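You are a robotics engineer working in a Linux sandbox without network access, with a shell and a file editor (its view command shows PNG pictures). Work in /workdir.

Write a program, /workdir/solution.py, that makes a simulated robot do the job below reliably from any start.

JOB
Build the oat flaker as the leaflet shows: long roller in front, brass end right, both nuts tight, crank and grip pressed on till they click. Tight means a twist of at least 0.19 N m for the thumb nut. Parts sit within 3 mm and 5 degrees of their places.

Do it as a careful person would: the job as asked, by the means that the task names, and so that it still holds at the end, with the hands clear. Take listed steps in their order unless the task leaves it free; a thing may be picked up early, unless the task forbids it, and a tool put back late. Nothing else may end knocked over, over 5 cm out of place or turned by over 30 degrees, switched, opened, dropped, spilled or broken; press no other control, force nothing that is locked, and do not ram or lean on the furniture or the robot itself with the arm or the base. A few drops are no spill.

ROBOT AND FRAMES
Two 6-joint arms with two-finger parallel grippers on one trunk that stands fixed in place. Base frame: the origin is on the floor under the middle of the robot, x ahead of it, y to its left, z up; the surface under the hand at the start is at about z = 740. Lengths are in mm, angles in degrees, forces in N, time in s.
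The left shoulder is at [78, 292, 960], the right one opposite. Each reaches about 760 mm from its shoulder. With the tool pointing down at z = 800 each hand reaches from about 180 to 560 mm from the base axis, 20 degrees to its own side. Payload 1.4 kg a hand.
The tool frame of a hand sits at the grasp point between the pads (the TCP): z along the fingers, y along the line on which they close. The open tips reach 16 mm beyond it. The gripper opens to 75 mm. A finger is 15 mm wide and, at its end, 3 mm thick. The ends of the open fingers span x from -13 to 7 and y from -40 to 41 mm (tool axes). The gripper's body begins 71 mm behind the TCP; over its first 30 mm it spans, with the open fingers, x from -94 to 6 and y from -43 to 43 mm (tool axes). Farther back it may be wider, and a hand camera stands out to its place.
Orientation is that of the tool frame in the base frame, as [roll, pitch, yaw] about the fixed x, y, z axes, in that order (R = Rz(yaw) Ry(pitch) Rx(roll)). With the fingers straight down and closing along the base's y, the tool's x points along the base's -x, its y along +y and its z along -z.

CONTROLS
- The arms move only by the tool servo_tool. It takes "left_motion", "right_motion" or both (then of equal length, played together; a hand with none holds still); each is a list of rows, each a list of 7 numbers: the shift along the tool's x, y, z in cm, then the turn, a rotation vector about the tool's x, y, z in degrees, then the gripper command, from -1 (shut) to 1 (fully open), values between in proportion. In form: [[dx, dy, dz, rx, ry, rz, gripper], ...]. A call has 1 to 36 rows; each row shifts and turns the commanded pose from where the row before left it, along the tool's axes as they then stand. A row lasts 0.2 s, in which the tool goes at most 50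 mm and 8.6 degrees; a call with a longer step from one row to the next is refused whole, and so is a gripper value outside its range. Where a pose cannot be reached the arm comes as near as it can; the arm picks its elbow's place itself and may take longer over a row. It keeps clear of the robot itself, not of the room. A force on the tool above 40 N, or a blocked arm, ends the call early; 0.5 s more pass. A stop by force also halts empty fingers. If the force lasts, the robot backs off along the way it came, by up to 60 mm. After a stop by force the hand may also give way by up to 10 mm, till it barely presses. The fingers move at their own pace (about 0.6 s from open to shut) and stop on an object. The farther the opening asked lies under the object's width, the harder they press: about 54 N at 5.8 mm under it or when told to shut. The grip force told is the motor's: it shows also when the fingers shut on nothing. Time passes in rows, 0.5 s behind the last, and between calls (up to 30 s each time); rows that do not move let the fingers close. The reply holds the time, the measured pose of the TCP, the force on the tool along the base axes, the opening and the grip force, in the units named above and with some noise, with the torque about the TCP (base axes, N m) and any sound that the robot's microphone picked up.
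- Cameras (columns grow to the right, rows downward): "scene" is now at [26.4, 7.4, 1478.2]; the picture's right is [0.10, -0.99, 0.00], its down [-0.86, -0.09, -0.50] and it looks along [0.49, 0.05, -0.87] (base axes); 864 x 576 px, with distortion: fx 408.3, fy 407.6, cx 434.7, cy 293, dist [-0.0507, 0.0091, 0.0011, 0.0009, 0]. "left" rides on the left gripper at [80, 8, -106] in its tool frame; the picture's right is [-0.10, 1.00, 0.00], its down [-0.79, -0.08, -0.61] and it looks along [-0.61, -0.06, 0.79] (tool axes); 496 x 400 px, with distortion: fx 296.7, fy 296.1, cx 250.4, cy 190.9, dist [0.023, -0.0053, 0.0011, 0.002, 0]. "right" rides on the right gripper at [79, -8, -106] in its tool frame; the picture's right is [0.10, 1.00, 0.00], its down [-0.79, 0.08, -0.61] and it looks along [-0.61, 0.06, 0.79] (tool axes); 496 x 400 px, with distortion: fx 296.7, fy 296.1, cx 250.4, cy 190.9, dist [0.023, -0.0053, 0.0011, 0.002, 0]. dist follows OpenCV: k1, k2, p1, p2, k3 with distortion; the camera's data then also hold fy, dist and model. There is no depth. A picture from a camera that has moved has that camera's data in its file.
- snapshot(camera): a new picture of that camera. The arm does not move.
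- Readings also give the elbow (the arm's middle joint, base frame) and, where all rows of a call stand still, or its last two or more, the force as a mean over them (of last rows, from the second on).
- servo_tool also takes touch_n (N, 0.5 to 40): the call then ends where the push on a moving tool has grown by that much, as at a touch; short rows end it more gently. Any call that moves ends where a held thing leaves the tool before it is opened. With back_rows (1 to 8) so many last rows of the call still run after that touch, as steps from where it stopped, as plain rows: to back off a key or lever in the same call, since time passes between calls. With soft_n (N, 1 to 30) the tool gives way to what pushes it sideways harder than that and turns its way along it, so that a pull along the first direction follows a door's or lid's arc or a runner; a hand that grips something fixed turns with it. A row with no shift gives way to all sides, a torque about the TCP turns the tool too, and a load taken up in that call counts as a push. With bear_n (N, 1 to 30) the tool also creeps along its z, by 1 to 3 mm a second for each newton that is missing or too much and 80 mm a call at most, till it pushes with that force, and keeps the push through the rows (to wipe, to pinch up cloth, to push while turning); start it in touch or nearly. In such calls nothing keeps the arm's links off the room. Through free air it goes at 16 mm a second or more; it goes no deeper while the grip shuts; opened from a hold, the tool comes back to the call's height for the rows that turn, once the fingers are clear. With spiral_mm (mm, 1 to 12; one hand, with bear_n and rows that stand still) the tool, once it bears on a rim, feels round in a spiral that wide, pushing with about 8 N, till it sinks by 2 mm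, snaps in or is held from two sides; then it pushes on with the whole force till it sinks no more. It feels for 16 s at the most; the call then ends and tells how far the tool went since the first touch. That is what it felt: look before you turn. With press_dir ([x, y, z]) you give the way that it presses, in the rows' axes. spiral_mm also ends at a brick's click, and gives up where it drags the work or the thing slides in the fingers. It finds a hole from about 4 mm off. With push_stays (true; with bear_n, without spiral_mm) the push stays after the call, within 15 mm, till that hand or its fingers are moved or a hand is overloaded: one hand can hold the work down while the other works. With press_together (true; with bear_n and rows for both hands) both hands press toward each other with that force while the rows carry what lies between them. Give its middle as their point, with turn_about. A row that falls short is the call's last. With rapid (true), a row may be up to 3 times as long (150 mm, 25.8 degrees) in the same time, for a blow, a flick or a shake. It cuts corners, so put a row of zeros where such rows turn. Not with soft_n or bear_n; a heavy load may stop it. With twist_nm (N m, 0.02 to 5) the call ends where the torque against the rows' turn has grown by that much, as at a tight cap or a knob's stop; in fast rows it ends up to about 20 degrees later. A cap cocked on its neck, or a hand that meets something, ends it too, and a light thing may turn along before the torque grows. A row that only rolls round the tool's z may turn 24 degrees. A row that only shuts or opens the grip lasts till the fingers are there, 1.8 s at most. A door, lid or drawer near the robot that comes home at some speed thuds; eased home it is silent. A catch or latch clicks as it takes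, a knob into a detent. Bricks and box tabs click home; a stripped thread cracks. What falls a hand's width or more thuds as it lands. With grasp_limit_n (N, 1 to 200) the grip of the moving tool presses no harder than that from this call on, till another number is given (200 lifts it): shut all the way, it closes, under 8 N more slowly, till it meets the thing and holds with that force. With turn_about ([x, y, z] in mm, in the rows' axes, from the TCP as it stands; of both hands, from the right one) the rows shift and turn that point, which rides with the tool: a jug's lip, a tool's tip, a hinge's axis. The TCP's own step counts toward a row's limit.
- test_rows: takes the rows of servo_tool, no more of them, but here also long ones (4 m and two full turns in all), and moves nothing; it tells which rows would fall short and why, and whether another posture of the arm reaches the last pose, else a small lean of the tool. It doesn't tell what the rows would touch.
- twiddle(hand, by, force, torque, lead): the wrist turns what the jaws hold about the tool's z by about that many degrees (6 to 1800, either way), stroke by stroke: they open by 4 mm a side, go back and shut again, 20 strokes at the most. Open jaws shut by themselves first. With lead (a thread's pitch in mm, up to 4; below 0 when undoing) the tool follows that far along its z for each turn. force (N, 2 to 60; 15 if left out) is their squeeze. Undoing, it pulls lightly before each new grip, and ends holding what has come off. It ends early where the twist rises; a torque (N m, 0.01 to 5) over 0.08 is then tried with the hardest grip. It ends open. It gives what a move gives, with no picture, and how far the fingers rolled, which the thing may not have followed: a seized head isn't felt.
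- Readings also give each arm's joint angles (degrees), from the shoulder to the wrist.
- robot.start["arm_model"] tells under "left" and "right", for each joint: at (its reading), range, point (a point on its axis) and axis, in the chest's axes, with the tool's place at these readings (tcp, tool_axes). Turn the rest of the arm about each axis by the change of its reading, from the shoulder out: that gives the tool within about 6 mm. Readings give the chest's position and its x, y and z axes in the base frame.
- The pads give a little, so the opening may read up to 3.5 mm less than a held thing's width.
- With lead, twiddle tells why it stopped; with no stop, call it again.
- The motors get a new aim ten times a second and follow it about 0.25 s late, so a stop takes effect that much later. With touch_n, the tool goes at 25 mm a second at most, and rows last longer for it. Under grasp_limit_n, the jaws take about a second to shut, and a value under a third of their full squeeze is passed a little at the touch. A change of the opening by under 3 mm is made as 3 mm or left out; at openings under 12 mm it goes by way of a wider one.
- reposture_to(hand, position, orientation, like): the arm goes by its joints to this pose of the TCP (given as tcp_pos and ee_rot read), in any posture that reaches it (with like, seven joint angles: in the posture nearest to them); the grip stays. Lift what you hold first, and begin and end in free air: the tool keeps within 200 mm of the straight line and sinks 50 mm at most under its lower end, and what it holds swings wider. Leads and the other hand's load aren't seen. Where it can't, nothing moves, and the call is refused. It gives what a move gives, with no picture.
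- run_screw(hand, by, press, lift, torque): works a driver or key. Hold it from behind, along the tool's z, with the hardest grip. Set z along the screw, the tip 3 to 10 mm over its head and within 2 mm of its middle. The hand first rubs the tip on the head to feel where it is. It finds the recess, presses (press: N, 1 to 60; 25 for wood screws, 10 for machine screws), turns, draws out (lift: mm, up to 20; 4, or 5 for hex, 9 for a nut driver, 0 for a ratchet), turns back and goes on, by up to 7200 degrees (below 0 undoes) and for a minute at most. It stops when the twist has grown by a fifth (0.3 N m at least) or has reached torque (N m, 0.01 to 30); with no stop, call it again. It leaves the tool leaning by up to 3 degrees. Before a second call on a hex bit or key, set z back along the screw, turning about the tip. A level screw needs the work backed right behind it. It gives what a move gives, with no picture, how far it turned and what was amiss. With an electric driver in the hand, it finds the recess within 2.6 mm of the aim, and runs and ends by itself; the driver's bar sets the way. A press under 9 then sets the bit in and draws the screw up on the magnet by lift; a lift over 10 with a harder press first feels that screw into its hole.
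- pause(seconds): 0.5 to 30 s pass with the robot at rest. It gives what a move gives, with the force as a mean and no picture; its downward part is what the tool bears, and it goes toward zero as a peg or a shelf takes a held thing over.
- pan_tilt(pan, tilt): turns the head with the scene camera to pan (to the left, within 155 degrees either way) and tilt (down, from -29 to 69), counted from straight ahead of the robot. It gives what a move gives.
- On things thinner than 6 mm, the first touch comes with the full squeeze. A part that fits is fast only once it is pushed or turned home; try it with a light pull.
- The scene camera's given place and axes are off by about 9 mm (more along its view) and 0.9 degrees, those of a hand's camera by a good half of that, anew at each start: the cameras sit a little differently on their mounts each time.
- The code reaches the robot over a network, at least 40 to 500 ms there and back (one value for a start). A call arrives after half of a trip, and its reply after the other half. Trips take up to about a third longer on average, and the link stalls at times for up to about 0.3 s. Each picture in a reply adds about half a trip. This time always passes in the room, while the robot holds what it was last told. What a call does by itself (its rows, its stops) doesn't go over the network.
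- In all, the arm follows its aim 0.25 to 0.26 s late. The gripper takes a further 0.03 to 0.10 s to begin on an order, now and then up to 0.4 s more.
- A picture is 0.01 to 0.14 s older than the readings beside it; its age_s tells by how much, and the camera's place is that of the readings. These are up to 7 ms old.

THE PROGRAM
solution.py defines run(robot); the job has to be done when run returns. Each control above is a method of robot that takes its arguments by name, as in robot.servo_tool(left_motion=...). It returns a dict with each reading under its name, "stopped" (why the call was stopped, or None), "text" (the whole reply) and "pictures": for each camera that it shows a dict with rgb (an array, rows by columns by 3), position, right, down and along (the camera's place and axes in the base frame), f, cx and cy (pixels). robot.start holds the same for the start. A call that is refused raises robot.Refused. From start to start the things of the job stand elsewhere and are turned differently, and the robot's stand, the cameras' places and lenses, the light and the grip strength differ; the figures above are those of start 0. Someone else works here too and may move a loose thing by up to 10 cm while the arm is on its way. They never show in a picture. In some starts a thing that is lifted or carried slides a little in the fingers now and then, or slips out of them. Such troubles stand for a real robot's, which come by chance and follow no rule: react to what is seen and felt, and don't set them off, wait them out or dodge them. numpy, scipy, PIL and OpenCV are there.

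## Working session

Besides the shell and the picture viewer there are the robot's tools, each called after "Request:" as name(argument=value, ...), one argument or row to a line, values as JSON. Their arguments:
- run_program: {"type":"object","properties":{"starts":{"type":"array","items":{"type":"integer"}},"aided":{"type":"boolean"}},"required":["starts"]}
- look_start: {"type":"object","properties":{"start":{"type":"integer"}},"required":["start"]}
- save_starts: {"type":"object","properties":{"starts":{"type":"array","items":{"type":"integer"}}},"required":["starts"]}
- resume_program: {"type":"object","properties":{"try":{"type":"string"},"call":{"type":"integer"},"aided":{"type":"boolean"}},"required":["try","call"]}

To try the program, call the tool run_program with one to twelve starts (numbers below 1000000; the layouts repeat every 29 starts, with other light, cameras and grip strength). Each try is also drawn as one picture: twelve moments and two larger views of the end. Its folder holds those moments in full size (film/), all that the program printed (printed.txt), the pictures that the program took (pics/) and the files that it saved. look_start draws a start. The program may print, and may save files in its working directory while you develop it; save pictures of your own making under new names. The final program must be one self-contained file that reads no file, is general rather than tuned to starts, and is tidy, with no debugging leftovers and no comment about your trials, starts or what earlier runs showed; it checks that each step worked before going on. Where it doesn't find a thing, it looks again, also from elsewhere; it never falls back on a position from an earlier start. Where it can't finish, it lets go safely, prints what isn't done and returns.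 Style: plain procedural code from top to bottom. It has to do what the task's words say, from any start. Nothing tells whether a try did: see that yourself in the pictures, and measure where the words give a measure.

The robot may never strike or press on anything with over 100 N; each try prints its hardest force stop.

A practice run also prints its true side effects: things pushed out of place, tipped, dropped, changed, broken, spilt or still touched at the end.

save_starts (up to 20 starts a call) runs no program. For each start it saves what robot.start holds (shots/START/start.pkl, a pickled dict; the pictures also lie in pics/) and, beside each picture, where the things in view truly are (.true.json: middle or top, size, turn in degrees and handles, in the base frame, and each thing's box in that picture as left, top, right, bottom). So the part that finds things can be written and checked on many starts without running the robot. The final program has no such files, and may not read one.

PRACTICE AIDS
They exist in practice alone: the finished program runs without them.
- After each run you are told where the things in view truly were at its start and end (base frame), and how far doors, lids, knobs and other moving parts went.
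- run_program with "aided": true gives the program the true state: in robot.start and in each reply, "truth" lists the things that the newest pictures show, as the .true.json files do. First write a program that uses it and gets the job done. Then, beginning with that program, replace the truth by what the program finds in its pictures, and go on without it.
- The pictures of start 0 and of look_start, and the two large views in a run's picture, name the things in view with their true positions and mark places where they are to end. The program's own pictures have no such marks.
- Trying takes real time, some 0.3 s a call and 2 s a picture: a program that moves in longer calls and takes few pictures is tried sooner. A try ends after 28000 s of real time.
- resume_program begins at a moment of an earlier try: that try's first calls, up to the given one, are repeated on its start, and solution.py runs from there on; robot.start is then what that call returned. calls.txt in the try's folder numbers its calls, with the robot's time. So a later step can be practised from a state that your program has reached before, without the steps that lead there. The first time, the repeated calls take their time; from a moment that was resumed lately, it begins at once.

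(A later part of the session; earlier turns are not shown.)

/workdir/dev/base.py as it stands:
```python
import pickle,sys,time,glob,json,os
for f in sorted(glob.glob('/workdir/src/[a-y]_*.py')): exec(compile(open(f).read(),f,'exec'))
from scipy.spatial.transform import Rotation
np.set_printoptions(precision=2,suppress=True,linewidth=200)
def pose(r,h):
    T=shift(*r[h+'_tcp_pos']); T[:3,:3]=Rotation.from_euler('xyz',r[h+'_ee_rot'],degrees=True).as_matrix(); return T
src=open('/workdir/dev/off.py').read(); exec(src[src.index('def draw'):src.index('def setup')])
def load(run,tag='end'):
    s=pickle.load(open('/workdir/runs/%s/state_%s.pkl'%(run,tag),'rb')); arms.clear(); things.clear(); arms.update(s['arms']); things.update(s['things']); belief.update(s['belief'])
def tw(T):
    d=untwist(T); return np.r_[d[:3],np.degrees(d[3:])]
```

```bash
cd /workdir && cat src/l_job.py
```

```text
# ------------------------------------------------------------------ the steps of the leaflet

NUT_OPENING = 36.0
NUT_TORQUE = 0.33
NUT_CLUTCH = 15.0
GRIP_SEAT = shift(10.2, 0, -62.7)
CRANK_ROOM = hull_of([box((88, 290), (-70, 35), (0, 60))], 8.0)
FINGERTIPS = np.array([(x, y, 16.0) for x in (-5, 6.3) for y in (-3, 3)])


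def mount(robot, kind, host, seat, gates):
    """Fetches a part and sets it down into its seat on the host."""
    fit = fetch_for(robot, kind, host, seat, gates)
    insert(robot, fit)
    let_go(robot, fit)
    check_seated(robot, fit["hand"], fit["name"], seat, Z)


def mount_bearing(robot, side, back):
    cheek = min((name for name in things if things[name]["kind"] == "cheek"), key=lambda name: -side * things[name]["local"][0, 3])
    mount(robot, "bearing", cheek, shift(0, 18.6 * back * np.sign(things[cheek]["local"][1, 1]), 75.4), [30])


def nut_stroke(name, seat):
    """The hand that can turn a nut farthest in one go, and the tool's poses on the base for that stroke."""
    strokes = []
    for hand, tilt in itertools.product(HANDS, (0, 8, 15)):
        world = surroundings(hand, (name,), PARKED[OTHER[hand]])
        grasps = sorted((seat @ shift(z=11) @ turn(2, angle) @ DOWN @ turn(1, -tilt) @ shift(0.5, 0, -11) for angle in range(0, 360, 6)),
                        key=lambda grasp: joints_for(hand, where("base") @ grasp)[5])

        def is_good(grasp):
            T = where("base") @ grasp
            return min(slack(hand, T), slack(hand, shift(z=22) @ T) + 2) > 4 and room(robot_shapes(hand, T, NUT_OPENING), world, 2) >= 2

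        runs = [list(run) for good, run in itertools.groupby(grasps, is_good) if good]
        strokes += [(len(run) - tilt / 4, hand, run) for run in runs if len(run) > 4]
    if not strokes:
        raise Mishap("there is no room to turn the %s" % name)
    return max(strokes, key=lambda stroke: stroke[0])[1:]


def twist_felt(hand):
    return arms[hand]["torque"] @ Z


def tighten(robot, hand, end):
    """Twists a firmly held nut ever harder, going no farther than the tool pose `end`. Returns the twist that it bore, in N m."""
    felt = []
    for torque in range(650, 1400, 60):
        T = where(hand)
        play_joints(robot, {hand: [bearing_on(hand, T, T[:3, 3], 0 * Z, -torque * Z)] * 5})
        felt = felt[-2:] + [twist_felt(hand)]
        log("TIGHTEN", torque, "%.2f" % twist_felt(hand), tw(inv(T) @ where(hand)), arms[hand]["force"], arms[hand]["width"])
        if len(felt) == 3 and not NUT_TORQUE / 2 < np.mean(felt) < NUT_TORQUE or gap(where(hand), end)[1] < 10:
            break
    relax(robot, hand)
    return sum(felt) / 3


def run_down(robot, name, seat):
    """Screws a nut down, stroke by stroke, in a light grip that slips when the nut is home, and then tightens it.
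    Returns the hand."""
    hand, grasps = nut_stroke(name, seat)
    hold, home = dict(hand=hand, opening=NUT_OPENING, way=22 * Z), False
    log("STROKE", hand, len(grasps) * 6)
    reach_for(robot, name, hold, inv(things[name]["local"]) @ grasps[0])
    for _ in range(10 + 900 // len(grasps)):
        poses = [where("base") @ grasp for grasp in grasps]
        set_opening(robot, hand, 0, 200 if home else NUT_CLUTCH)
        if not 20 < arms[hand]["width"] < 27:
            raise Mishap("the fingers missed the %s" % name)
        if home:
            borne = tighten(robot, hand, poses[-1])
            if borne >= NUT_TORQUE:
                print("%s: tight, at a twist of %.2f N m" % (name, borne))
                draw_back(robot, hold)
                return hand
        else:
            play_joints(robot, {hand: [bearing_on(hand, T, T[:3, 3], -1.5 * Z) for T in poses]})
        felt = twist_felt(hand)
        log("TURNED", "%.2f" % felt, tw(inv(poses[-1]) @ where(hand)), arms[hand]["force"], arms[hand]["width"])
        set_opening(robot, hand, NUT_OPENING)
        reached = np.argmin([gap(T, where(hand))[1] for T in poses])
        play_joints(robot, {hand: [joint_aim(hand, T) for T in poses[reached::-1]]})
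        view = look(robot, hand)
        track_loose(view, "base")
        track(view, name, name, spread((0.1, 0.1, 0.7), 0.1), EYE)
        home = not home and (felt > 0.15 or things[name]["local"][2, 3] < seat[2, 3] - 0.3)
        log("NUT", tw(inv(seat) @ things[name]["local"]))
        settle(robot, hand, where("base") @ grasps[0], 1.5, 1.5)
    raise Mishap("the %s would not go tight" % name)


def screw_nut(robot, side):
    """Sets a nut on its rod and turns it down till it is tight."""
    seat = shift(45 * side, 0, 137.9)
    if not things[spare("nut")[0]]["parent"]:
        fit = fetch_for(robot, "nut", "base", seat, [10.1], home=6.5)
        insert(robot, fit)
        let_go(robot, fit)
    name = spare("nut")[0]
    spot_on(robot, nearest_hand(middle_of(name)), name, [shift(z=height) @ seat for height in (5, 2, 8)], spread((0.7, 0.7, 1.5), 1.5))
    check_seated(robot, run_down(robot, name, seat), name, seat, Z)


def find_swing(robot):
    """Looks how far the crank has swung about its shaft. Returns the picture."""
    hub = shift(*things["crank"]["local"][:3, 3] * X)
    park(robot, "left")
    for far, aside in ((240, 35), (280, 10), (240, 60)):
        view = look_at(robot, "right", apply(where("base"), (105, -5, 75)), far, aside)
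        track_loose(view, "base")
        if find_among(view, "crank", "long", [hub @ turn(0, angle) for angle in (0, 15, 30, 45, 60, 75, 90, 105, -15, -30)],
                      spread((2, 0.4, 0.4), (6, 1.5, 1.5))):
            log("SWING", tw(inv(where("base")) @ where("crank")), "on long", tw(things["crank"]["local"]))
            return view
    if not things["crank"]["placed"]:
        lose("crank")
    raise Mishap("the crank is not to be seen on its shaft")


def press_pose(hand, name, point, way):
    """The pose in which shut fingertips lie on a point of a part, to push it along a way with the least strain on the wrist."""
    poses = np.array([frame(point, np.cross(Y + Z, way), way) @ turn(1, dip) @ turn(0, swing) @ turn(2, roll)
                      for dip in range(-40, 41, 8) for swing in range(-40, 41, 8) for roll in range(0, 360, 20)])
    for T in poses:
        ahead = FINGERTIPS @ (way @ T[:3, :3])
        T[:3, 3] -= T[:3, :3] @ FINGERTIPS[ahead > ahead.max() - 0.5].mean(0)
    strain = [np.linalg.norm(lead_for(hand, T, point, way)[3:]) for T in poses]
    cost = pose_cost(hand, poses, 0, (-30 * way, 8 * way)) + 4 * np.array(strain) + 4 * (1 - poses[:, :3, 2] @ way)
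    worlds = [surroundings(hand, skip, PARKED[OTHER[hand]]) for skip in ((), (name, things[name]["parent"]))]
    for k, in ranked(cost, 500):
        if all(room(robot_shapes(hand, shift(*way * ahead) @ poses[k], 0), worlds[int(ahead > 0)], 4) >= 4 for ahead in (-30, -12, 1)):
            return poses[k]
    raise Mishap("there is no room to press on the %s" % name)


def touch(robot, hand, name, point, way):
    """Lays shut fingertips on a point of a part. Returns the tool's pose and that point, as they are then known."""
    grasp, point = inv(where(name)) @ press_pose(hand, name, point, way), apply(inv(where(name)), point)
    travel_shut(robot, hand, shift(*-30 * way) @ where(name) @ grasp)
    for before in (14, 7):
        track_loose(look(robot, hand), "base")
        settle(robot, hand, shift(*-before * way) @ where(name) @ grasp)
    glide(robot, hand, shift(*way) @ where(name) @ grasp, 2)
    return where(name) @ grasp, apply(where(name), point)


def press_home(robot, name, end):
    """Holds the work down with the left hand and presses on the end of a part with the right, ever harder, till it clicks."""
    down, along = where("base")[:3, :3] @ (0.34, 0, -0.94), -where("base")[:3, 0]
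    rest, spot = touch(robot, "left", "deck", apply(where("base"), (-25, -38, 137.9)), down)
    T, point = touch(robot, "right", name, apply(where(name), end * X), along)
    play_joints(robot, {"left": [bearing_on("left", rest, spot, force * down) for force in range(3, 25, 3)]})
    log("BRACED", arms["left"]["force"], tw(inv(rest) @ where("left")), "tool", inv(where("base"))[:3, :3] @ T[:3, 2] * 10)
    for force in range(4, 42, 3):
        if belief["clicked"] or -arms["right"]["force"] @ along > 34 or (where("right") - T)[:3, 3] @ along > 14:
            break
        play_joints(robot, {"right": [bearing_on("right", T, point, (force - less) * along) for less in (2, 1, 0, 0)]})
        log("PRESS", force, inv(where("base"))[:3, :3] @ (where("right") - T)[:3, 3], tw(inv(T) @ where("right"))[3:],
            inv(where("base"))[:3, :3] @ arms["right"]["force"], "left", arms["left"]["force"], belief["clicked"])
    for hand in HANDS[::-1]:
        relax(robot, hand)
        glide(robot, hand, arms[hand]["exit"], 6)
    loosen("long", spread((1, 0.1, 0.1), 0.1))
    track_loose(look(robot, "right"), "base", 2)
    park(robot, "left")


def click_on(robot, name, end):
    """Sees to it that a part that is on its pin has clicked home."""
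    for _ in range(3):
        view = find_swing(robot)
        if name == "grip" and not find_among(view, name, "crank", [shift(out) @ GRIP_SEAT for out in (2, 0, 5, 10)], spread((2, 0.4, 0.4), 1.5)):
            lose(name)
            raise Mishap("the grip is not to be seen on its pin")
        if belief["clicked"]:
            print("%s: clicked home" % name)
            return
        press_home(robot, name, end)
    raise Mishap("the %s did not click" % name)


def slip_on(robot, name, host, seat, gate, **wishes):
    """Fetches a part and works it onto its pin, right up to the catch."""
    fit = fetch_for(robot, name, host, seat, [gate], X, 3.0, **wishes)
    belief["clicked"] = False
    insert(robot, fit)
    if arms[fit["hand"]]["holds"]:
        lead(robot, fit, [height_of(fit) - 1.5] * 16, 5.0, 0.8, 1.0, 2)
        relax(robot, fit["hand"])
    let_go(robot, fit)


def mount_crank(robot):
    """The crank is let go with its arm low, since a wide swing can walk it off the shaft before it is pressed home."""
    if not things["crank"]["parent"]:
        clear(robot, CRANK_ROOM, where("base"), "crank")
        regauge("long", nearest_alike(PARTS["long"], where("long"), where("base")))
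        loosen("long", spread((1.2, 0.1, 0.1), 0.1))
        slip_on(robot, "crank", "long", shift(86), 12, likes=np.array([turn(0, angle) for angle in range(0, 61, 15)]))
    click_on(robot, "crank", 15.4)
    things["crank"]["placed"] = True


def mount_grip(robot):
    if not things["grip"]["parent"]:
        slip_on(robot, "grip", "crank", GRIP_SEAT, 17.6)
    click_on(robot, "grip", 47)
    check_seated(robot, "right", "grip", GRIP_SEAT, X)


def start_box(robot, seat, short):
    """Sets the box between the cheeks as far as a hand that holds its front wall can go under the deck.
    The hand's camera then looks past the work, so it is first turned toward it."""
    seat = shift(y=-short) @ seat
    fit = dict(fetch_for(robot, "box", "base", shift(z=6) @ seat, [106 - short, 7], -Y), leeway=14.0, push=2.0)
    hand = fit["hand"]
    T, world = tool_over(fit, 126 - short), surroundings(hand)
    turned = [T @ upright(T, 0 * Z) @ turn(2, angle) @ inv(upright(T, 0 * Z)) for angle in range(-30, 31, 6)]
    turned = [U for U in turned if slack(hand, U) > 1 and room(load_of(hand, U) + robot_shapes(hand, U, 4), world, 7) >= 7]
    travel(robot, hand, max(turned, key=lambda U: (U @ MOUNT[hand])[:3, 2] @ inward(fit), default=T))
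    for _ in range(2):
        inspect(robot, fit)
    insert(robot, fit)
    if arms[hand]["holds"]:
        fit["local"] = shift(y=1.0, z=-1) @ seat
        glide(robot, hand, tool_over(fit, 0), 1.5)
    let_go(robot, fit)
    spot_on(robot, hand, "box", [seat], spread((0.7, 4, 0.3), (0.3, 0.3, 1)))


def slide_box(robot):
    """Starts the box from the front and pushes it to the stop bar with a fingertip on its knob."""
    seat = shift(0, 0.9, 18.7)
    if not things["box"]["parent"]:
        start_box(robot, seat, 59.5)
    hand, way, short = nearest_hand(middle_of("base")), where("base")[:3, 1], seat[1, 3] - things["box"]["local"][1, 3]

    def tool(left):
        tip = frame(apply(where("base") @ seat, (0, -70.5 - left, 26)), np.cross(Z, way), way)
        return tip @ turn(1, 50 + 0.48 * left) @ turn(2, 90 * SIDE[hand]) @ shift(-0.6, 0, -16)

    park(robot, OTHER[hand])
    travel_shut(robot, hand, tool(short + 18))
    track_loose(look(robot, hand), "base")
    settle(robot, hand, tool(short + 8))
    rows = [joint_aim(hand, tool(left)) for left in np.arange(short + 5, -2, -3)]
    push = lead_for(hand, tool(0), tool(0)[:3, 3], 2.5 * way)
    play_joints(robot, {hand: rows + [rows[-1] + share * push for share in (0.3, 0.6, 1, 1, 0.5, 0)]})
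    put("box", "base", shift(y=min(0, (where(hand) - tool(0))[:3, 3] @ way)) @ seat, spread(1, 0.5))
    glide(robot, hand, tool(25), 6)
    glide(robot, hand, shift(z=50) @ tool(70), 12)
    arms[hand]["exit"] = None
    check_seated(robot, hand, "box", seat, -Y)


STEPS = ([("base", place_base)]
         + [("cheek", mount, "cheek", "base", shift(45 * side, 0, 13.2), [136, 5.5]) for side in BOTH]
         + [("bearing", mount_bearing, side, back) for back in (1, -1) for side in BOTH]
         + [("short roller", mount, "short", "base", shift(0, 18.6, 100.2), [36, 22]),
            ("long roller", mount, "long", "base", shift(0, -18.6, 100.2), [36, 22])]
         + [("keeper", mount, "keeper", "base", shift(45 * side, 0, 105.2), [31, 13.3]) for side in BOTH]
         + [("deck", mount, "deck", "base", shift(0, 0, 130.2), [20.6])]
         + [("nut", screw_nut, side) for side in BOTH]
         + [("crank", mount_crank), ("grip", mount_grip),
            ("hopper", mount, "hopper", "deck", shift(z=1.2), [6.5]),
            ("lid", mount, "lid", "hopper", shift(z=80.5), [7.5]), ("box", slide_box)])


def attempt(robot, label, step, *details):
    """Does a step, starting it anew after a mishap. Returns whether it got done."""
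    for arm in arms.values():
        arm["shunned"].clear()
    for _ in range(14):
        try:
            recover(robot)
            step(robot, *details)
            return True
        except (Mishap, robot.Refused, ValueError, LookupError) as trouble:
            print("%s: %s" % (label, trouble))
            for hand in HANDS:
                shun(hand, where(hand))
    return False


def withdraw(robot):
    for hand in HANDS:
        park(robot, hand, 75)


def do_step(robot, step, *details):
    refresh(robot)
    step(robot, *details)


def run(robot):
    begin(robot)
    left = list(STEPS)
    if attempt(robot, "finding the parts", survey):
        while left and attempt(robot, left[0][0], do_step, *left[0][1:]):
            left.pop(0)
    belief["reserved"].clear()
    attempt(robot, "drawing back", withdraw)
    print("not done: " + ", ".join(step[0] for step in left) if left else "done")
```

```bash
cd /workdir && export OMP_NUM_THREADS=1 OPENBLAS_NUM_THREADS=1 && python3 dev/ov.py 026_start148 2 600 889:grip:60 902:grip:70 912:grip:70 991:grip:60 2>&1 | tail -5; cat dev/fake2.py | head -120
```

```text
log=lambda *a:None
bearing_on=lambda hand,T,*a:joint_aim(hand,T)
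track=lambda *a:True
def examine(robot,name):
    p=middle_of(name); h=nearest_hand(p); park(robot,OTHER[h]); look_at(robot,h,p,150+1.5*PARTS[things[name]['kind']]['radius'],0); things[name]['examined']=True; OUT.append('E')
after_tight=lambda *a:None
def find_swing(robot):
    look_at(robot, "right", apply(where("base"), (105, -5, 75)), 240, 35); put('crank','long',shift(86)@turn(0,0 if 'HS' in OUT else SW[0]),spread(.3,.3))
_rd,_ns,_pc,_pp=run_down,nut_stroke,press_home,press_pose
TW=[0]
def twist_felt(hand): TW[0]+=.2; return TW[0]
def run_down(robot,name,seat):
    W.update(left=24,right=24); TW[0]=0; h=_rd(robot,name,seat); W.clear(); return h
def nut_stroke(name,seat):
    h,g=_ns(name,seat); OUT.append('N%s%d'%(h[0],len(g)*6)); return h,g
def press_pose(hand,name,point,way):
    T=_pp(hand,name,point,way); OUT.append('P%s%d/%.2f'%(hand[0],np.degrees(np.arccos(min(1,T[:3,2]@way))),np.linalg.norm(lead_for(hand,T,point,way)[3:]))); return T
def press_home(robot,*a): _pc(robot,*a); belief['clicked']=True
def note_bench(view=None):
    feet = [P[:2] for shape, T in known_shapes(None) for P in apply(T, shape["points"]) if P[2] < TABLE + 15]
    for side in BOTH: feet.append((480, side * (max(side * y for _, y in feet) + 40)))
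    normals = np.array([turn(2, side + slant)[:2, 0] for side in range(0, 360, 90) for slant in (-6, 0, 6)])
    belief.update(bench=np.c_[normals, -(np.array(feet) @ normals.T).max(0)], front=min(x for x, _ in feet))
SW=[float(os.environ.get('SW',4.5))]
_so2=slip_on
def slip_on(robot,name,*a,**k):
    _so2(robot,name,*a,**k)
    if name=='crank':
        h=[x for x in HANDS if arms[x].get('hold') and arms[x]['exit'] is not None and np.linalg.norm(where(x)[:3,3]-middle_of('crank'))<150][0]; g=arms[h]['hold']['g']; G=grasps_of(PARTS['crank'])
        OUT.append('C(a%d w%.0f at%s)'%(np.degrees(untwist(things['crank']['local'])[3]),G['width'][g],G['pose'][g][:3,3].round()))
_ins=insert
def insert(robot,fit):
    if things[fit['name']]['kind'] in os.environ.get('EYE','hopper').split():
        h=fit['hand']; o=OTHER[h]; travel(robot,h,tool_over(fit,fit['gates'][0]+22))
        for height in (fit['gates'][0]+22,0):
            glide(robot,h,tool_over(fit,height)); look_at(robot,o,where(fit['name'])[:3,3],250)
            view=dict(f=296.7,fy=296.1,cx=250.4,cy=190.9,dist=np.zeros(5),rgb=np.empty((400,496,0)),rides=o,mount=MOUNT[o]); T=where(h)
            view['shades']=[(s,inv(view['mount'])@U) for s,U in own_shades(o,75)]+[(s,inv(camera_of(view))@U) for s,U,_ in robot_shapes(h,T,arms[h]['width'])]
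            OUT.append('[%d %d/%d]'%(np.linalg.norm(camera_of(view)[:3,3]-where(fit['name'])[:3,3]),shown(view,fit['name']),sum(shown(view,m) for m in members_of('base')))); park(robot,o)
        glide(robot,h,tool_over(fit,fit['gates'][0]+22))
    _ins(robot,fit)
```

```bash
cd /workdir && cat src/i_look.py && cat src/e_vision.py
```

```text
# ------------------------------------------------------------------ looking

STOCK = dict(base=1, deck=1, box=1, lid=1, leaflet=1, hopper=1, long=1, short=1, rack=1, cheek=2, crank=1, keeper=2, grip=1, nut=2,
             bearing=4)
FIXTURES = ("leaflet", "rack")
LOOKOUTS = [(x, y, TABLE) for x in (330, 560) for y in (-380, -130, 120, 340, 540)]


def begin(robot):
    arms.clear()
    things.clear()
    belief.update(cov=np.zeros((0, 0)), white={}, phantoms=[], reserved=[], clicked=False)
    for hand in HANDS:
        reading, picture = reading_in(robot.start, hand), robot.start["pictures"][hand]
        arms[hand] = dict(error=ARM_USUAL.copy(), block=new_block(ARM_SPREAD), reading=reading, aim=reading, opening=75.0, holds=None,
                          span=0.0, exit=None, shunned=[], trail=np.zeros(6), free=np.zeros(6), given=inv(reading) @ camera_place(picture),
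                          mount=find_mount(new_view(picture), hand, robot.start[hand + "_grip_width"]))
    note_reply(robot.start)
    add_thing("scene", None)
    for kind, count in STOCK.items():
        for k in range(count):
            add_thing(kind if count == 1 else "%s %d" % (kind, k + 1), kind)


def look(robot, camera):
    reply = robot.snapshot(camera=camera)
    note_sound(reply)
    view = dict(new_view(reply["pictures"][camera]), rides=camera, mount=EYE, shades=[])
    if camera in HANDS:
        arm = arms[camera]
        note_reading(camera, camera_place(view) @ inv(arm["given"]))
        if arm["mount"] is None and arm["width"] > 70:
            arm["mount"] = find_mount(view, camera, arm["width"])
        view["mount"] = MOUNT[camera] if arm["mount"] is None else arm["mount"]
        view["shades"] = [(shape, inv(view["mount"]) @ T) for shape, T in own_shades(camera, max(arm["width"], arm["span"]))]
    for hand in set(HANDS) - {camera}:
        T = where(hand)
        links = robot_shapes(hand, T, arms[hand]["width"]) + [(UPPER_LINK, chain(hand, joints_for(hand, T))[1], 0)]
        view["shades"] += [(shape, inv(camera_of(view)) @ U) for shape, U, _ in links]
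    return view


def nearest_hand(point):
    return "left" if point[1] > 0 else "right"


def look_at(robot, hand, point, far, aside=0):
    """Takes a picture of a place with a hand's camera, from this far and, if it can, this much from the side."""
    world = surroundings(hand)
    for berth, more, swing, tilt in itertools.product((35, 20), (0, 50, 110, 180), (aside, aside / 2, 0, -25, 25), (0, 18, -15, 35, 50)):
        T = turn(2, heading(point - shoulder(hand)[:3, 3]) + swing) @ turn(1, -tilt) @ DOWN
        T[:3, 3] = point - apply(T @ MOUNT[hand], (0, 0, far + more))
        if slack(hand, T) > 4 and room(robot_shapes(hand, T, 75), world, berth) >= berth:
            travel(robot, hand, T, 75)
            return look(robot, hand)
    raise Mishap("no place to look from")


def middle_of(name):
    return apply(where(name), PARTS[things[name]["kind"]]["mid"])


def loose_things():
    return [name for name, thing in things.items() if thing["found"] and thing["parent"] is None]


def near(point, reach):
    """The known things round a place that are not in a hand."""
    return [name for name, thing in things.items() if thing["found"] and thing["parent"] not in HANDS and name != "leaflet"
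            and np.linalg.norm(middle_of(name) - point) < reach + PARTS[thing["kind"]]["radius"] / 2]


def missing():
    return [name for name, thing in things.items() if thing["kind"] and not thing["found"]]


def hunt(robot):
    """Looks from close by, all over the table and on top of the work, for the parts that the head camera does not show.
    If that is in vain, they are judged less strictly from then on."""
    for aside in (0, 40, -40):
        spots = [(*middle_of(name)[:2], TABLE) for name in missing() if things[name]["fell"]]
        for spot in np.array(spots + [(*middle_of("base")[:2], TABLE)] * bool(spots) + LOOKOUTS):
            if not set(missing()) - set(FIXTURES):
                return
            hand = nearest_hand(spot - (0, aside, 0))
            park(robot, OTHER[hand])
            try:
                view = look_at(robot, hand, spot, 300, aside)
            except Mishap:
                continue
            confirm(view, near(spot, 160))
            for name in missing():
                if name != "leaflet" and not search(view, name, spot, 200, 0.52) and things[name]["fell"]:
                    search(view, name, middle_of("base"), 95, 0.55, 137.9 if things["deck"]["placed"] else 18.7)
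    belief["phantoms"].clear()
    for name in missing():
        things[name]["lenience"] = min(things[name]["lenience"] + 0.04, 0.12)


def note_bench(view):
    """Notes the bounds within which there must be table, given that it is about square to the robot: as far as things lie on it
    and, at the sides, as far as the picture shows it unbroken."""
    feet = [P[:2] for shape, T in known_shapes(None) for P in apply(T, shape["points"]) if P[2] < TABLE + 15]
    for side in BOTH:
        ys = max(side * y for _, y in feet) + np.arange(0, 200, 4)
        lines = apply(inv(camera_of(view)), [[(x, side * y, TABLE) for y in ys] for x in range(380, 600, 10)])
        tone = look_up(cv2.blur(view["tone"], (3, 3))[None], 0, pixels(view, lines))
        whole = np.cumprod(np.linalg.norm(tone[:, 3:] - tone[:, :-3], axis=2) < 0.07, axis=1).sum(1)
        feet.append((480, side * (ys[int(np.percentile(whole, 75))] - 40)))
    normals = np.array([turn(2, side + slant)[:2, 0] for side in range(0, 360, 90) for slant in (-6, 0, 6)])
    belief.update(bench=np.c_[normals, -(np.array(feet) @ normals.T).max(0)], front=min(x for x, _ in feet))


def survey(robot):
    """Finds all things with the head camera, and ties both hands' cameras to it by way of the base."""
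    note_reply(robot.pan_tilt(pan=5, tilt=60))
    for hand in HANDS:
        park(robot, hand, 75)
    put("scene", None, camera_place(robot.snapshot(camera="scene")["pictures"]["scene"]), spread((9, 9, 12), 1.0))
    view = look(robot, "scene")
    for name in missing():
        search(view, name, least=dict(base=0.35, leaflet=0.2).get(name, 0.47))
    if not things["base"]["found"]:
        hunt(robot)
    for hand in HANDS:
        fits = 0
        for aside, far in ((0, 340), (30, 320), (-25, 380), (15, 420)):
            fits += fits < 2 and tie_in(look_at(robot, hand, apply(where("base"), (0, 0, 30)), far, aside * SIDE[hand]))
        park(robot, hand)
    hunt(robot)
    note_bench(view)


def refresh(robot):
    """Checks with the head camera that the loose things are still where they were, and finds those that are not."""
    for hand in HANDS:
        park(robot, hand)
    view, gone = look(robot, "scene"), []
    for root in set(loose_things()) - set(FIXTURES):
        name = max(members_of(root), key=lambda name: shown(view, name))
        if shown(view, name) > 0.6 * whole_length(view, PARTS[things[name]["kind"]], inv(camera_of(view)) @ where(name)):
            if judged(view, name, covers_for(view, name))["merit"] < 0.4:
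                gone.append(root)
    for root in sorted(gone):
        if len(members_of(root)) > 1:
            track_loose(view, root, 8)
        else:
            search(view, root, middle_of(root), 135)
    for name in missing():
        if name not in FIXTURES and not search(view, name, middle_of(name), 135):
            search(view, name)
    hunt(robot)


# ------------------------------------------------------------------ matching shapes to pictures

def camera_place(picture):
    u, _, v = np.linalg.svd(np.array([picture["right"], picture["down"], picture["along"]]).T)
    T = shift(*picture["position"])
    T[:3, :3] = u @ v
    return T


def pixels(view, Q):
    z = np.maximum(Q[..., 2], 1.0)
    x, y = Q[..., 0] / z, Q[..., 1] / z
    k1, k2, p1, p2 = view["dist"][:4]
    r = np.minimum(x * x + y * y, 2.5)
    gain = 1 + k1 * r + k2 * r * r
    return np.stack([view["f"] * (x * gain + 2 * p1 * x * y + p2 * (r + 2 * x * x)) + view["cx"],
                     view["fy"] * (y * gain + p1 * (r + 2 * y * y) + 2 * p2 * x * y) + view["cy"]], -1)


def hidden(shape, T, Q):
    """Which points Q, in the camera's frame, lie behind the shape at pose T."""
    out = np.zeros(len(Q), bool)
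    middle = apply(T, shape["mid"])
    share = np.clip(Q @ middle / (Q * Q).sum(1), 0, 1)
    near = np.linalg.norm(Q * share[:, None] - middle, axis=1) < shape["radius"]
    if near.any():
        planes = shape["planes"]
        ahead = planes[:, :, :3] @ (T[:3, :3].T @ T[:3, 3]) - planes[:, :, 3] - 0.2
        pace = planes[:, :, :3] @ (Q[near] @ T[:3, :3]).T
        share = ahead[:, :, None] / np.where(np.abs(pace) < 1e-9, 1e-9, pace)
        enters = np.where(pace <= -1e-9, share, 0).max(1)
        leaves = np.where(pace > -1e-9, share, 1).min(1)
        out[near] = (np.maximum(enters, 0) < np.minimum(leaves, 1)).any(0)
    return out


def in_sight(view, Q, chosen, covers):
    """Of the chosen points, those that are in the picture and not covered."""
    uv = pixels(view, Q)
    height, width = view["rgb"].shape[:2]
    chosen = np.flatnonzero(chosen & (Q[:, 2] > 20) & (uv > 2).all(1) & (uv < (width - 3, height - 3)).all(1))
    for shape, T in covers:
        if len(chosen):
            chosen = chosen[~hidden(shape, T, Q[chosen])]
    return chosen, uv[chosen]


def seen_edges(view, shape, T, covers):
    """The edge points of a shape that show: index, pixel, normal in the picture and length in pixels."""
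    edge, R = shape["edge"], T[:3, :3]
    Q = apply(T, edge[:, :3])
    outline = (edge[:, 6:9] @ R.T * Q).sum(1) * (edge[:, 9:12] @ R.T * Q).sum(1) < 0
    index, uv = in_sight(view, Q, outline | (edge[:, 12] == 0), [(shape, T), *covers])
    along = (pixels(view, Q[index] + 0.1 * edge[index, 3:6] @ R.T) - uv) * 10
    scale = np.linalg.norm(along, axis=1) + 1e-9
    return index, uv, along[:, ::-1] * (-1, 1) / scale[:, None], scale * edge[index, 13]


def seen_skin(view, shape, T, covers):
    """The face points of a shape that show: index, pixel and area in pixels."""
    Q = apply(T, shape["skin"])
    facing = -(shape["normals"] @ T[:3, :3].T * Q).sum(1)
    index, uv = in_sight(view, Q, facing > 0, [(shape, T), *covers])
    return index, uv, shape["patch"] * view["f"] ** 2 * facing[index] / Q[index, 2] ** 3


def edge_slope(view, T, P, normal):
    """How far edge points move along their normals in the picture when the shape is twisted."""
    Q = apply(T, P)
    pull = normal * (view["f"], view["fy"]) / Q[:, 2:]
    pull = np.c_[pull, -(pull * Q[:, :2]).sum(1) / Q[:, 2]] @ T[:3, :3]
    return np.c_[pull, np.cross(P, pull)]


def edge_peaks(view, uv, normal, reach):
    """Places and strengths of the steps in brightness or colour along each normal."""
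    s = np.arange(-reach - 1, reach + 1.01, 0.5)
    line = 0
    for aside in (-1.2, 0, 1.2):
        at = (uv[:, None] + s[:, None] * normal[:, None] + aside * (normal[:, ::-1] * (1, -1))[:, None]).astype(np.float32)
        line = line + cv2.remap(view["tone"], at[..., 0], at[..., 1], cv2.INTER_LINEAR, borderMode=cv2.BORDER_REPLICATE) / 3
    line = np.exp(line)
    step = np.linalg.norm(line[:, 2:] - line[:, :-2], axis=2)
    before, here, after = step[:, :-2], step[:, 1:-1], step[:, 2:]
    peak = (here > before) & (here >= after)
    contrast = (here / line[:, 2:-2].mean(2)) ** 2
    return (s[2:-2] + 0.25 * peak * (before - after) / np.minimum(before - 2 * here + after, -1e-6),
            peak * contrast / (contrast + 0.06 ** 2))


def fit_edges(view, shape, T, expected, doubt, covers, widths=(3, 2, 1)):
    """Draws a shape onto the edges of the picture, held near its expected pose by the covariance `doubt`."""
    hold = np.linalg.inv(doubt + np.diag(spread(0.1, 0.05) ** 2))
    for width in widths:
        index, uv, normal, length = seen_edges(view, shape, T, covers)
        if length.sum() < 25:
            return dict(pose=T, quality=0.0, length=0.0)
        place, strength = edge_peaks(view, uv, normal, int(2.5 * width + 1))
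        P, share, rows = shape["edge"][index, :3], np.minimum(length / 6, 1), np.arange(len(index))
        for narrow in (width, 0.8 * width, 0.65 * width):
            miss = place - ((pixels(view, apply(T, P)) - uv) * normal).sum(1)[:, None]
            match = strength * np.exp(-0.5 * (miss / narrow) ** 2)
            miss, match = miss[rows, match.argmax(1)], match.max(1)
            slope = edge_slope(view, T, P, normal)
            weight = match * share / max(narrow, 0.7) ** 2
            info, pull = slope.T @ (slope * weight[:, None]), slope.T @ (weight * miss)
            step = np.linalg.solve(info + hold, pull - hold @ untwist(inv(expected) @ T))
            T = T @ twist(step)
    off = untwist(inv(expected) @ T)
    return dict(pose=T, quality=match @ share / share.sum(), length=length.sum(), info=info,
                pull=pull - info @ step + info @ off, strain=off @ hold @ off)


def edge_map(view, blur):
    """Edge strength for each of 12 directions of the normal, flattened."""
    if ("edges", blur) not in view:
        gx, gy = (cv2.Sobel(view["tone"], cv2.CV_32F, k, 1 - k, scale=1 / 8) for k in (1, 0))
        xx, yy, xy = (gx * gx).sum(2), (gy * gy).sum(2), (gx * gy).sum(2)
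        layers = []
        for a in np.arange(12) * np.pi / 12:
            power = np.maximum(np.cos(a) ** 2 * xx + np.sin(a) ** 2 * yy + np.sin(2 * a) * xy, 0)
            layer = np.sqrt(power) / (np.sqrt(power) + 0.08) * (power / (xx + yy + 1e-9)) ** 4
            layer = cv2.dilate(layer.astype(np.float32), np.ones((2 * int(blur) - 1,) * 2, np.uint8))
            layers.append(cv2.GaussianBlur(layer, (0, 0), 0.8 * blur))
        view["edges", blur] = np.array(layers)
    return view["edges", blur]


def thinned(weights, most):
    return np.searchsorted(np.cumsum(weights), (np.arange(most) + 0.5) / most * weights.sum())


def direction(normal):
    return np.round(np.arctan2(normal[:, 1], normal[:, 0]) * 12 / np.pi).astype(int) % 12


def look_up(maps, layer, uv):
    at = np.round(uv).astype(int)
    return maps[layer, np.clip(at[..., 1], 0, maps.shape[1] - 1), np.clip(at[..., 0], 0, maps.shape[2] - 1)]


def guesses(view, shape, T, doubt, covers, count=4):
    """The poses within the doubt about T whose edges match the picture best."""
    index, uv, normal, length = seen_edges(view, shape, T, covers)
    if length.sum() < 25:
        return []
    few = thinned(length, 120)
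    P, normal = shape["edge"][index[few], :3], normal[few]
    root = np.linalg.cholesky(doubt + np.diag(spread(0.01, 0.01) ** 2))
    _, sizes, ways = np.linalg.svd(edge_slope(view, T, P, normal) @ root / np.sqrt(len(P)), full_matrices=False)
    if sizes[0] < 0.8:
        return [T]
    pitch = 1.5
    while np.prod(2 * np.floor(3.2 * sizes / pitch) + 1) > 30000:
        pitch *= 1.15
    grid = np.array(list(itertools.product(*[np.arange(-int(3.2 * s / pitch), int(3.2 * s / pitch) + 1) * pitch / s for s in sizes])))
    grid = grid[(grid ** 2).sum(1) < 14]
    steps = grid @ ways @ root.T
    turned = np.cross(steps[:, None, 3:], P)
    Q = apply(T, P + steps[:, None, :3] + turned + np.cross(steps[:, None, 3:], turned) / 2)
    score = look_up(edge_map(view, 1 if pitch < 2.5 else 2 if pitch < 5 else 3), direction(normal), pixels(view, Q)).mean(1)
    score -= 0.002 * (grid ** 2).sum(1)
    found = []
    while len(found) < count and score.max() > 0:
        best = score.argmax()
        found.append(T @ twist(steps[best]))
        score[np.linalg.norm((grid - grid[best]) * sizes, axis=1) < 2 * pitch] = 0
    return found


def match_shape(view, shape, T, doubt, covers):
    fits = [fit_edges(view, shape, start, T, doubt, covers) for start in guesses(view, shape, T, doubt, covers)]
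    return max(fits, key=lambda fit: fit["quality"] - 0.003 * fit.get("strain", 0), default=dict(quality=0.0, length=0.0))


def take_fit(fit, slope):
    """Feeds a fit into the filter; `slope` belongs to the pose that the fit was held to."""
    sizes, ways = np.linalg.eigh(fit["info"])
    root = (ways * np.sqrt(np.maximum(sizes, 1e-9))).T
    noise = 2 * np.eye(6) + root @ np.diag(spread(0.15, 0.1) ** 2) @ root.T
    learn(root @ slope, np.linalg.solve(root.T, fit["pull"]), noise)


FINGER_OUTLINE = np.array([[4.43, 24.97, -60.0], [8.61, 23.29, -55.11], [7.74, 6.65, -12.86], [6.55, 2.5, 15.94],
                           [5.79, -0.03, 15.97], [-4.84, -0.03, 15.98], [-18.23, -0.11, 0.09],
                           [-36.24, 1.11, -19.99], [-54.53, 2.05, -41.99]])


def finger_edges(width):
    rows = []
    for side in (-1, 1):
        line = FINGER_OUTLINE * (1, side, 1) + (0, side * width / 2, 0)
        for a, b, n in zip(line, line[1:], (3, 14, 10, 2, 4, 5, 6, 6)):
            rows += [[*(a + (b - a) * (k + 0.5) / n), *(b - a) / np.linalg.norm(b - a), *[0] * 7, 3] for k in range(n)]
    return dict(edge=np.array(rows), mid=np.zeros(3), radius=0)


def find_mount(view, hand, width):
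    """The place of a hand's camera, from the outline of the fingers in its picture."""
    fit = match_shape(view, finger_edges(width), inv(MOUNT[hand]), np.diag(spread((4, 4, 6), 0.3) ** 2), [])
    return inv(fit["pose"]) if fit["quality"] > 0.45 else None


FINGER_SHADES = {side: hull_of([solid([(x, side * y, z) for z, back, front, thick in cut for x in (back, front) for y in (-0.6, thick)])
                                for cut in (((17, -5.5, 7.3, 3.5), (-13, -31, 8.7, 7.7)),
                                            ((-13, -31, 8.7, 7.7), (-55, -68, 9.5, 24.5), (-66, -94, 9.5, 26)))]) for side in (1, -1)}
RAIL_SHADE = hull_of([box((-20, 9.5), (-38, 27), (-80, -62))])
PALM_SHADE = hull_of([box((-94, -2), 48, (-110, -70))])


def own_shades(hand, width):
    """What a hand hides from its own camera, in the tool's frame."""
    rail = shift(y=width / 2) if hand == "left" else shift(y=11 - width / 2)
    return [(FINGER_SHADES[1], shift(y=width / 2)), (FINGER_SHADES[-1], shift(y=-width / 2)), (RAIL_SHADE, rail), (PALM_SHADE, EYE)]


def new_view(picture):
    return dict(picture, tone=cv2.GaussianBlur(np.log(picture["rgb"].astype(np.float32) + 30), (0, 0), 0.6))
```

View /tmp/m.png

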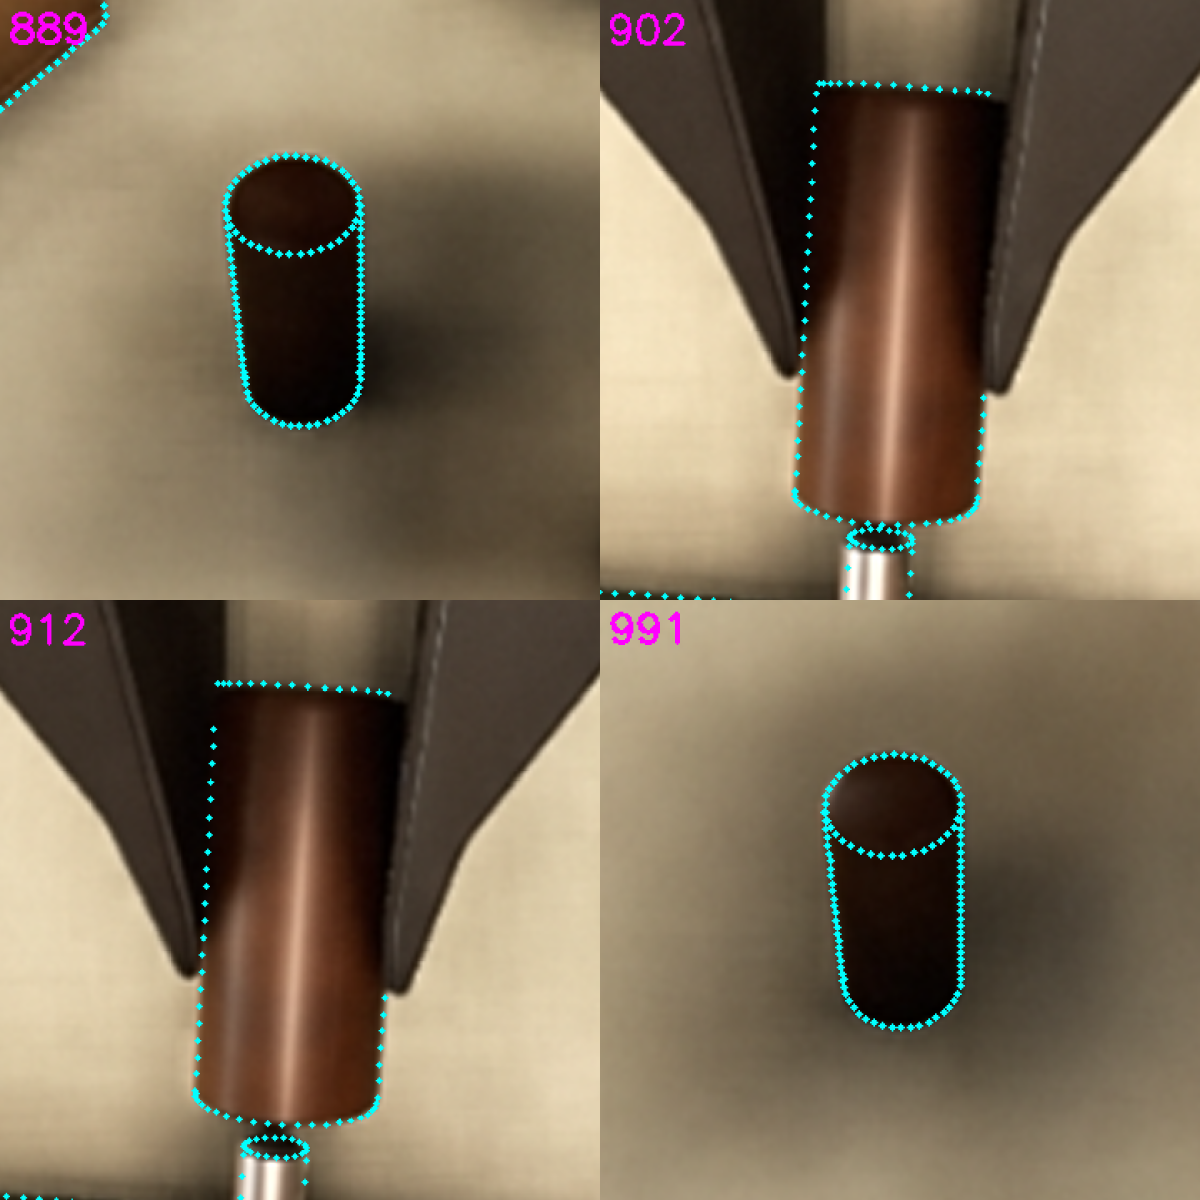

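```bash
cd /workdir && grep -n "grip" src/c_parts.py src/f_find.py src/h_plan.py | head -20; for r in 025_start123 025_start143 026_start148; do echo == $r; grep -n "BORE" runs/$r/log.txt | head -5; done; grep -h "BORE" runs/02[56]*/log.txt | head -50
```

```text
src/c_parts.py:101:    grip=part([rod(0, (0, 0), 10.6, (0, 47), "brown")], downs=(-X, -Z), usual=2, spin=0, step=2.0, pinches=flat(21.2, Y, (24, 0, 0), (34, 0, 0))),
src/f_find.py:132:def is_gripped(hand, shape, T):
src/f_find.py:146:    if fit["quality"] > 0 and (parent not in HANDS or is_gripped(parent, shape, camera_of(view) @ fit["pose"])):
== 025_start123
1318: 829  2071    BORE end 47.0 ratio 0.84 eye [ 207.9 -141.1   43.9]
1523: 922  2256    BORE end 47.0 ratio 0.75 eye [211.  143.7   8.6]
== 025_start143
1441: 883  2175    BORE end 47.0 ratio 1.10 eye [216.    5.3 147.6]
1683: 994  2431    BORE end 47.0 ratio 1.12 eye [225.2 129.3  83.1]
== 026_start148
1465: 889  2152    BORE end 47.0 ratio 1.13 eye [219.4 -26.8 156.7]
1693: 991  2376    BORE end 47.0 ratio 0.95 eye [217.8 105.3 111.9]
 813  1886    BORE end 0.0 ratio 1.00 eye [-117.4  -12.5  186.7]
 884  2117    BORE end 47.0 ratio 0.40 eye [105.3  27.2 217.7]
 829  2071    BORE end 47.0 ratio 0.84 eye [ 207.9 -141.1   43.9]
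 922  2256    BORE end 47.0 ratio 0.75 eye [211.  143.7   8.6]
 761  1972    BORE end 47.0 ratio 0.29 eye [ 168.2  -11.8 -197.6]
 904  2235    BORE end 47.0 ratio 0.96 eye [210.9 115.7  78.2]
 670  1694   BORE end 16.0 ratio 0.78 eye [-129.   -71.8  185.9]
1010  2648    BORE end 47.0 ratio 0.97 eye [ 211.7 -138.1   69.6]
 870  2026    BORE end 0.0 ratio 0.29 eye [-116.4  -13.9  187.3]
 832  2139    BORE end 47.0 ratio 1.00 eye [215.3 119.7  96.1]
 883  2175    BORE end 47.0 ratio 1.10 eye [216.    5.3 147.6]
 994  2431    BORE end 47.0 ratio 1.12 eye [225.2 129.3  83.1]
 864  2024    BORE end 47.0 ratio 1.09 eye [172.2 -41.4 188.4]
 819  1969    BORE end 47.0 ratio 1.01 eye [217.7 120.4  80.8]
 889  2152    BORE end 47.0 ratio 1.13 eye [219.4 -26.8 156.7]
 991  2376    BORE end 47.0 ratio 0.95 eye [217.8 105.3 111.9]
 848  2102    BORE end 0.0 ratio 0.31 eye [-58.  -26.  221.6]
 850  2204    BORE end 47.0 ratio 0.87 eye [ 207.6 -143.8    8.2]
 838  2124    BORE end 47.0 ratio 0.13 eye [ 170.9   -6.  -192. ]
 909  2200    BORE end 47.0 ratio 0.17 eye [ 169.3   -4.5 -193.1]
 755  2242    BORE end 0.0 ratio 0.80 eye [-78.6 -43.8 273.5]
 850  2334    BORE end 47.0 ratio 1.06 eye [ 224.3 -141.8  -41.9]
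 888  2169    BORE end 0.0 ratio 1.05 eye [-112.1  -16.3  182.6]
 918  2226    BORE end 47.0 ratio 0.15 eye [ 176.4  -10.7 -195.1]
 805  2010    BORE end 47.0 ratio 0.91 eye [ 212.8 -146.2   35. ]
 833  2098    BORE end 47.0 ratio 1.11 eye [209.6   5.4 145.6]
```

```bash
cd /workdir && sed -n 1460,1790p runs/026_start148/log.txt | grep -i "crank\|SWING\|grip:" | cut -c1-190 | head -70
```

```text
 899  2172   confirm crank:0.63 cheek2:0.58
 899  2172   track crank True m0.66/q0.66/L425/s1 m0.67/q0.67/L425/s1 moved [ 0.3 -0.1  0.1  0.2 -0.1 -0.2]
 902  2178     confirm crank:0.49 cheek2:0.81
 902  2178     track crank True m0.51/q0.51/L544/s1 m0.50/q0.50/L545/s1 moved [-0.1  0.  -0.2  0.  -0.1 -0.1]
 907  2192     confirm crank:0.56 cheek2:0.84
 907  2192     track crank True m0.57/q0.57/L531/s1 m0.60/q0.60/L535/s1 moved [-0.   0.  -0.1 -0.1  0.   0. ]
 910  2197     confirm crank:0.59 cheek2:0.77
 910  2197     track crank True m0.61/q0.61/L575/s0 m0.61/q0.61/L574/s0 moved [-0.1  0.  -0.1 -0.1 -0.   0. ]
 912  2201     confirm crank:0.55 cheek2:0.83
 912  2201     track crank True m0.56/q0.56/L532/s0 m0.57/q0.57/L520/s1 moved [-0.2 -0.  -0.1  0.1 -0.  -0. ]
 917  2215     confirm crank:0.46 cheek2:0.80
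 917  2215     track crank True m0.62/q0.62/L559/s2 m0.64/q0.64/L558/s2 moved [-0.  -0.1 -0.1  0.8  0.   0. ]
 920  2220     confirm crank:0.51 cheek2:0.84
 920  2220     track crank True m0.58/q0.58/L560/s1 m0.60/q0.60/L559/s1 moved [-0.   0.  -0.  -0.5  0.1  0. ]
 922  2223     confirm crank:0.58 cheek2:0.80
 922  2223     track crank True m0.59/q0.59/L571/s1 m0.60/q0.60/L571/s1 moved [-0.1  0.  -0.1 -0.1  0.   0.1]
 927  2237     confirm crank:0.39 cheek2:0.80
 927  2237     track crank True m0.51/q0.51/L588/s2 m0.53/q0.54/L588/s2 moved [-0.  -0.1 -0.1 -2.3  0.   0. ]
 930  2242     confirm crank:0.46 cheek2:0.78
 930  2242     track crank True m0.63/q0.63/L575/s1 m0.63/q0.63/L576/s1 moved [-0.  -0.1 -0.   1.6  0.   0. ]
 932  2246     confirm crank:0.62 cheek2:0.81
 932  2246     track crank True m0.63/q0.63/L577/s0 m0.63/q0.63/L578/s0 moved [-0.  -0.  -0.   0.1 -0.  -0. ]
 937  2260     confirm crank:0.54 cheek2:0.76
 937  2260     track crank True m0.59/q0.59/L563/s2 m0.61/q0.61/L562/s1 moved [ 0.1  0.  -0.1 -0.3  0.1  0. ]
 940  2265     confirm crank:0.54 cheek2:0.83
 940  2265     track crank True m0.59/q0.59/L532/s0 m0.60/q0.60/L533/s0 moved [-0.1 -0.  -0.   0.4 -0.   0. ]
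 945  2278     confirm crank:0.40 cheek2:0.81
 945  2278     track crank True m0.59/q0.59/L562/s3 m0.60/q0.61/L562/s3 moved [-0.  -0.2  0.1  2.3  0.   0. ]
 948  2284     confirm crank:0.39 cheek2:0.82
 948  2284     track crank True m0.51/q0.52/L570/s2 m0.54/q0.55/L581/s3 moved [ 0.1 -0.1  0.  -2.1 -0.   0. ]
 950  2287     confirm crank:0.61 cheek2:0.80
 950  2287     track crank True m0.60/q0.60/L567/s0 m0.59/q0.59/L570/s0 moved [-0.  0.  0. -0.  0.  0.]
 955  2301     confirm crank:0.61 cheek2:0.81
 955  2301     track crank True m0.60/q0.60/L570/s0 m0.60/q0.60/L569/s0 moved [ 0.   0.   0.  -0.2  0.  -0. ]
 958  2306     confirm crank:0.65 cheek2:0.78
 958  2306     track crank True m0.66/q0.66/L558/s0 m0.66/q0.66/L559/s0 moved [-0.1  0.  -0.   0.1 -0.   0. ]
 963  2320     confirm crank:0.59 cheek2:0.79
 963  2320     track crank True m0.61/q0.61/L554/s0 m0.63/q0.63/L554/s0 moved [-0.  -0.  -0.1  0.3  0.  -0. ]
 966  2325     confirm crank:0.57 cheek2:0.76
 966  2325     track crank True m0.60/q0.60/L569/s0 m0.60/q0.60/L575/s1 moved [-0.1  0.  -0.  -0.2 -0.  -0. ]
 968  2329     confirm crank:0.62 cheek2:0.77
 968  2329     track crank True m0.64/q0.65/L552/s0 m0.65/q0.65/L552/s0 moved [ 0.  0. -0.  0.  0.  0.]
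 970  2332     confirm crank:0.56 cheek2:0.71
 970  2332     track crank True m0.57/q0.57/L542/s0 m0.57/q0.57/L541/s0 moved [-0.1 -0.  -0.  -0.1 -0.  -0. ]
 972  2336     confirm crank:0.58 cheek2:0.77
 972  2336     track crank True m0.59/q0.59/L570/s0 m0.60/q0.60/L571/s1 moved [ 0.1 -0.  -0.   0.   0.  -0. ]
 977  2350     confirm crank:0.57 cheek2:0.74
 977  2350     track crank True m0.63/q0.64/L558/s1 m0.64/q0.64/L559/s0 moved [-0.  -0.  -0.   0.4  0.1  0. ]
 989  2373 slip_on grip crank [ 10.   0. -63.] 17.6
1003  2403   confirm crank:0.71 cheek2:0.80
1003  2403   track crank True m0.75/q0.75/L264/s1 m0.77/q0.78/L264/s1 moved [ 0.   0.1  0.1 -0.6 -0.   0.1]
1006  2410     confirm crank:0.79 cheek2:0.89
1006  2410     track crank True m0.82/q0.82/L213/s0 m0.83/q0.83/L212/s0 moved [-0.1  0.  -0.  -0.1  0.   0.1]
1011  2421     confirm cheek2:0.86 crank:0.58
1011  2421     track crank True m0.80/q0.81/L122/s2 m0.82/q0.82/L132/s0 moved [-0.2  0.  -0.  -2.3  0.   0. ]
1014  2426     confirm crank:0.54 cheek2:0.91
1014  2426     track crank True m0.74/q0.74/L115/s1 m0.76/q0.76/L110/s0 moved [ 0.1  0.   0.   1.3 -0.   0. ]
1016  2430     confirm crank:0.72 cheek2:0.83
1016  2430     track crank True m0.74/q0.74/L118/s0 m0.74/q0.74/L119/s0 moved [ 0.  -0.1 -0.   0.3  0.  -0. ]
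1018  2433     confirm crank:0.76 cheek2:0.90
1018  2433     track crank True m0.78/q0.78/L279/s0 m0.79/q0.79/L279/s1 moved [-0.1 -0.   0.  -0.   0.   0.1]
1020  2437     confirm crank:0.78 cheek2:0.88
1020  2437     track crank True m0.78/q0.78/L127/s0 m0.79/q0.79/L135/s0 moved [0.2 0.  0.  0.1 0.  0. ]
1025  2450     confirm crank:0.79 cheek2:0.86
1025  2450     track crank True m0.82/q0.82/L256/s1 m0.83/q0.84/L255/s0 moved [-0.4  0.  -0.  -0.1  0.   0. ]
1028  2455     confirm crank:0.79 cheek2:0.92
1028  2455     track crank True m0.81/q0.81/L123/s0 m0.81/q0.81/L138/s0 moved [0.1 0.  0.  0.1 0.  0. ]
1030  2459     confirm crank:0.76 cheek2:0.87
1030  2459     track crank True m0.77/q0.77/L277/s0 m0.78/q0.78/L278/s1 moved [-0.  -0.   0.   0.   0.   0.1]
1032  2462     confirm cheek2:0.90 crank:0.78
```

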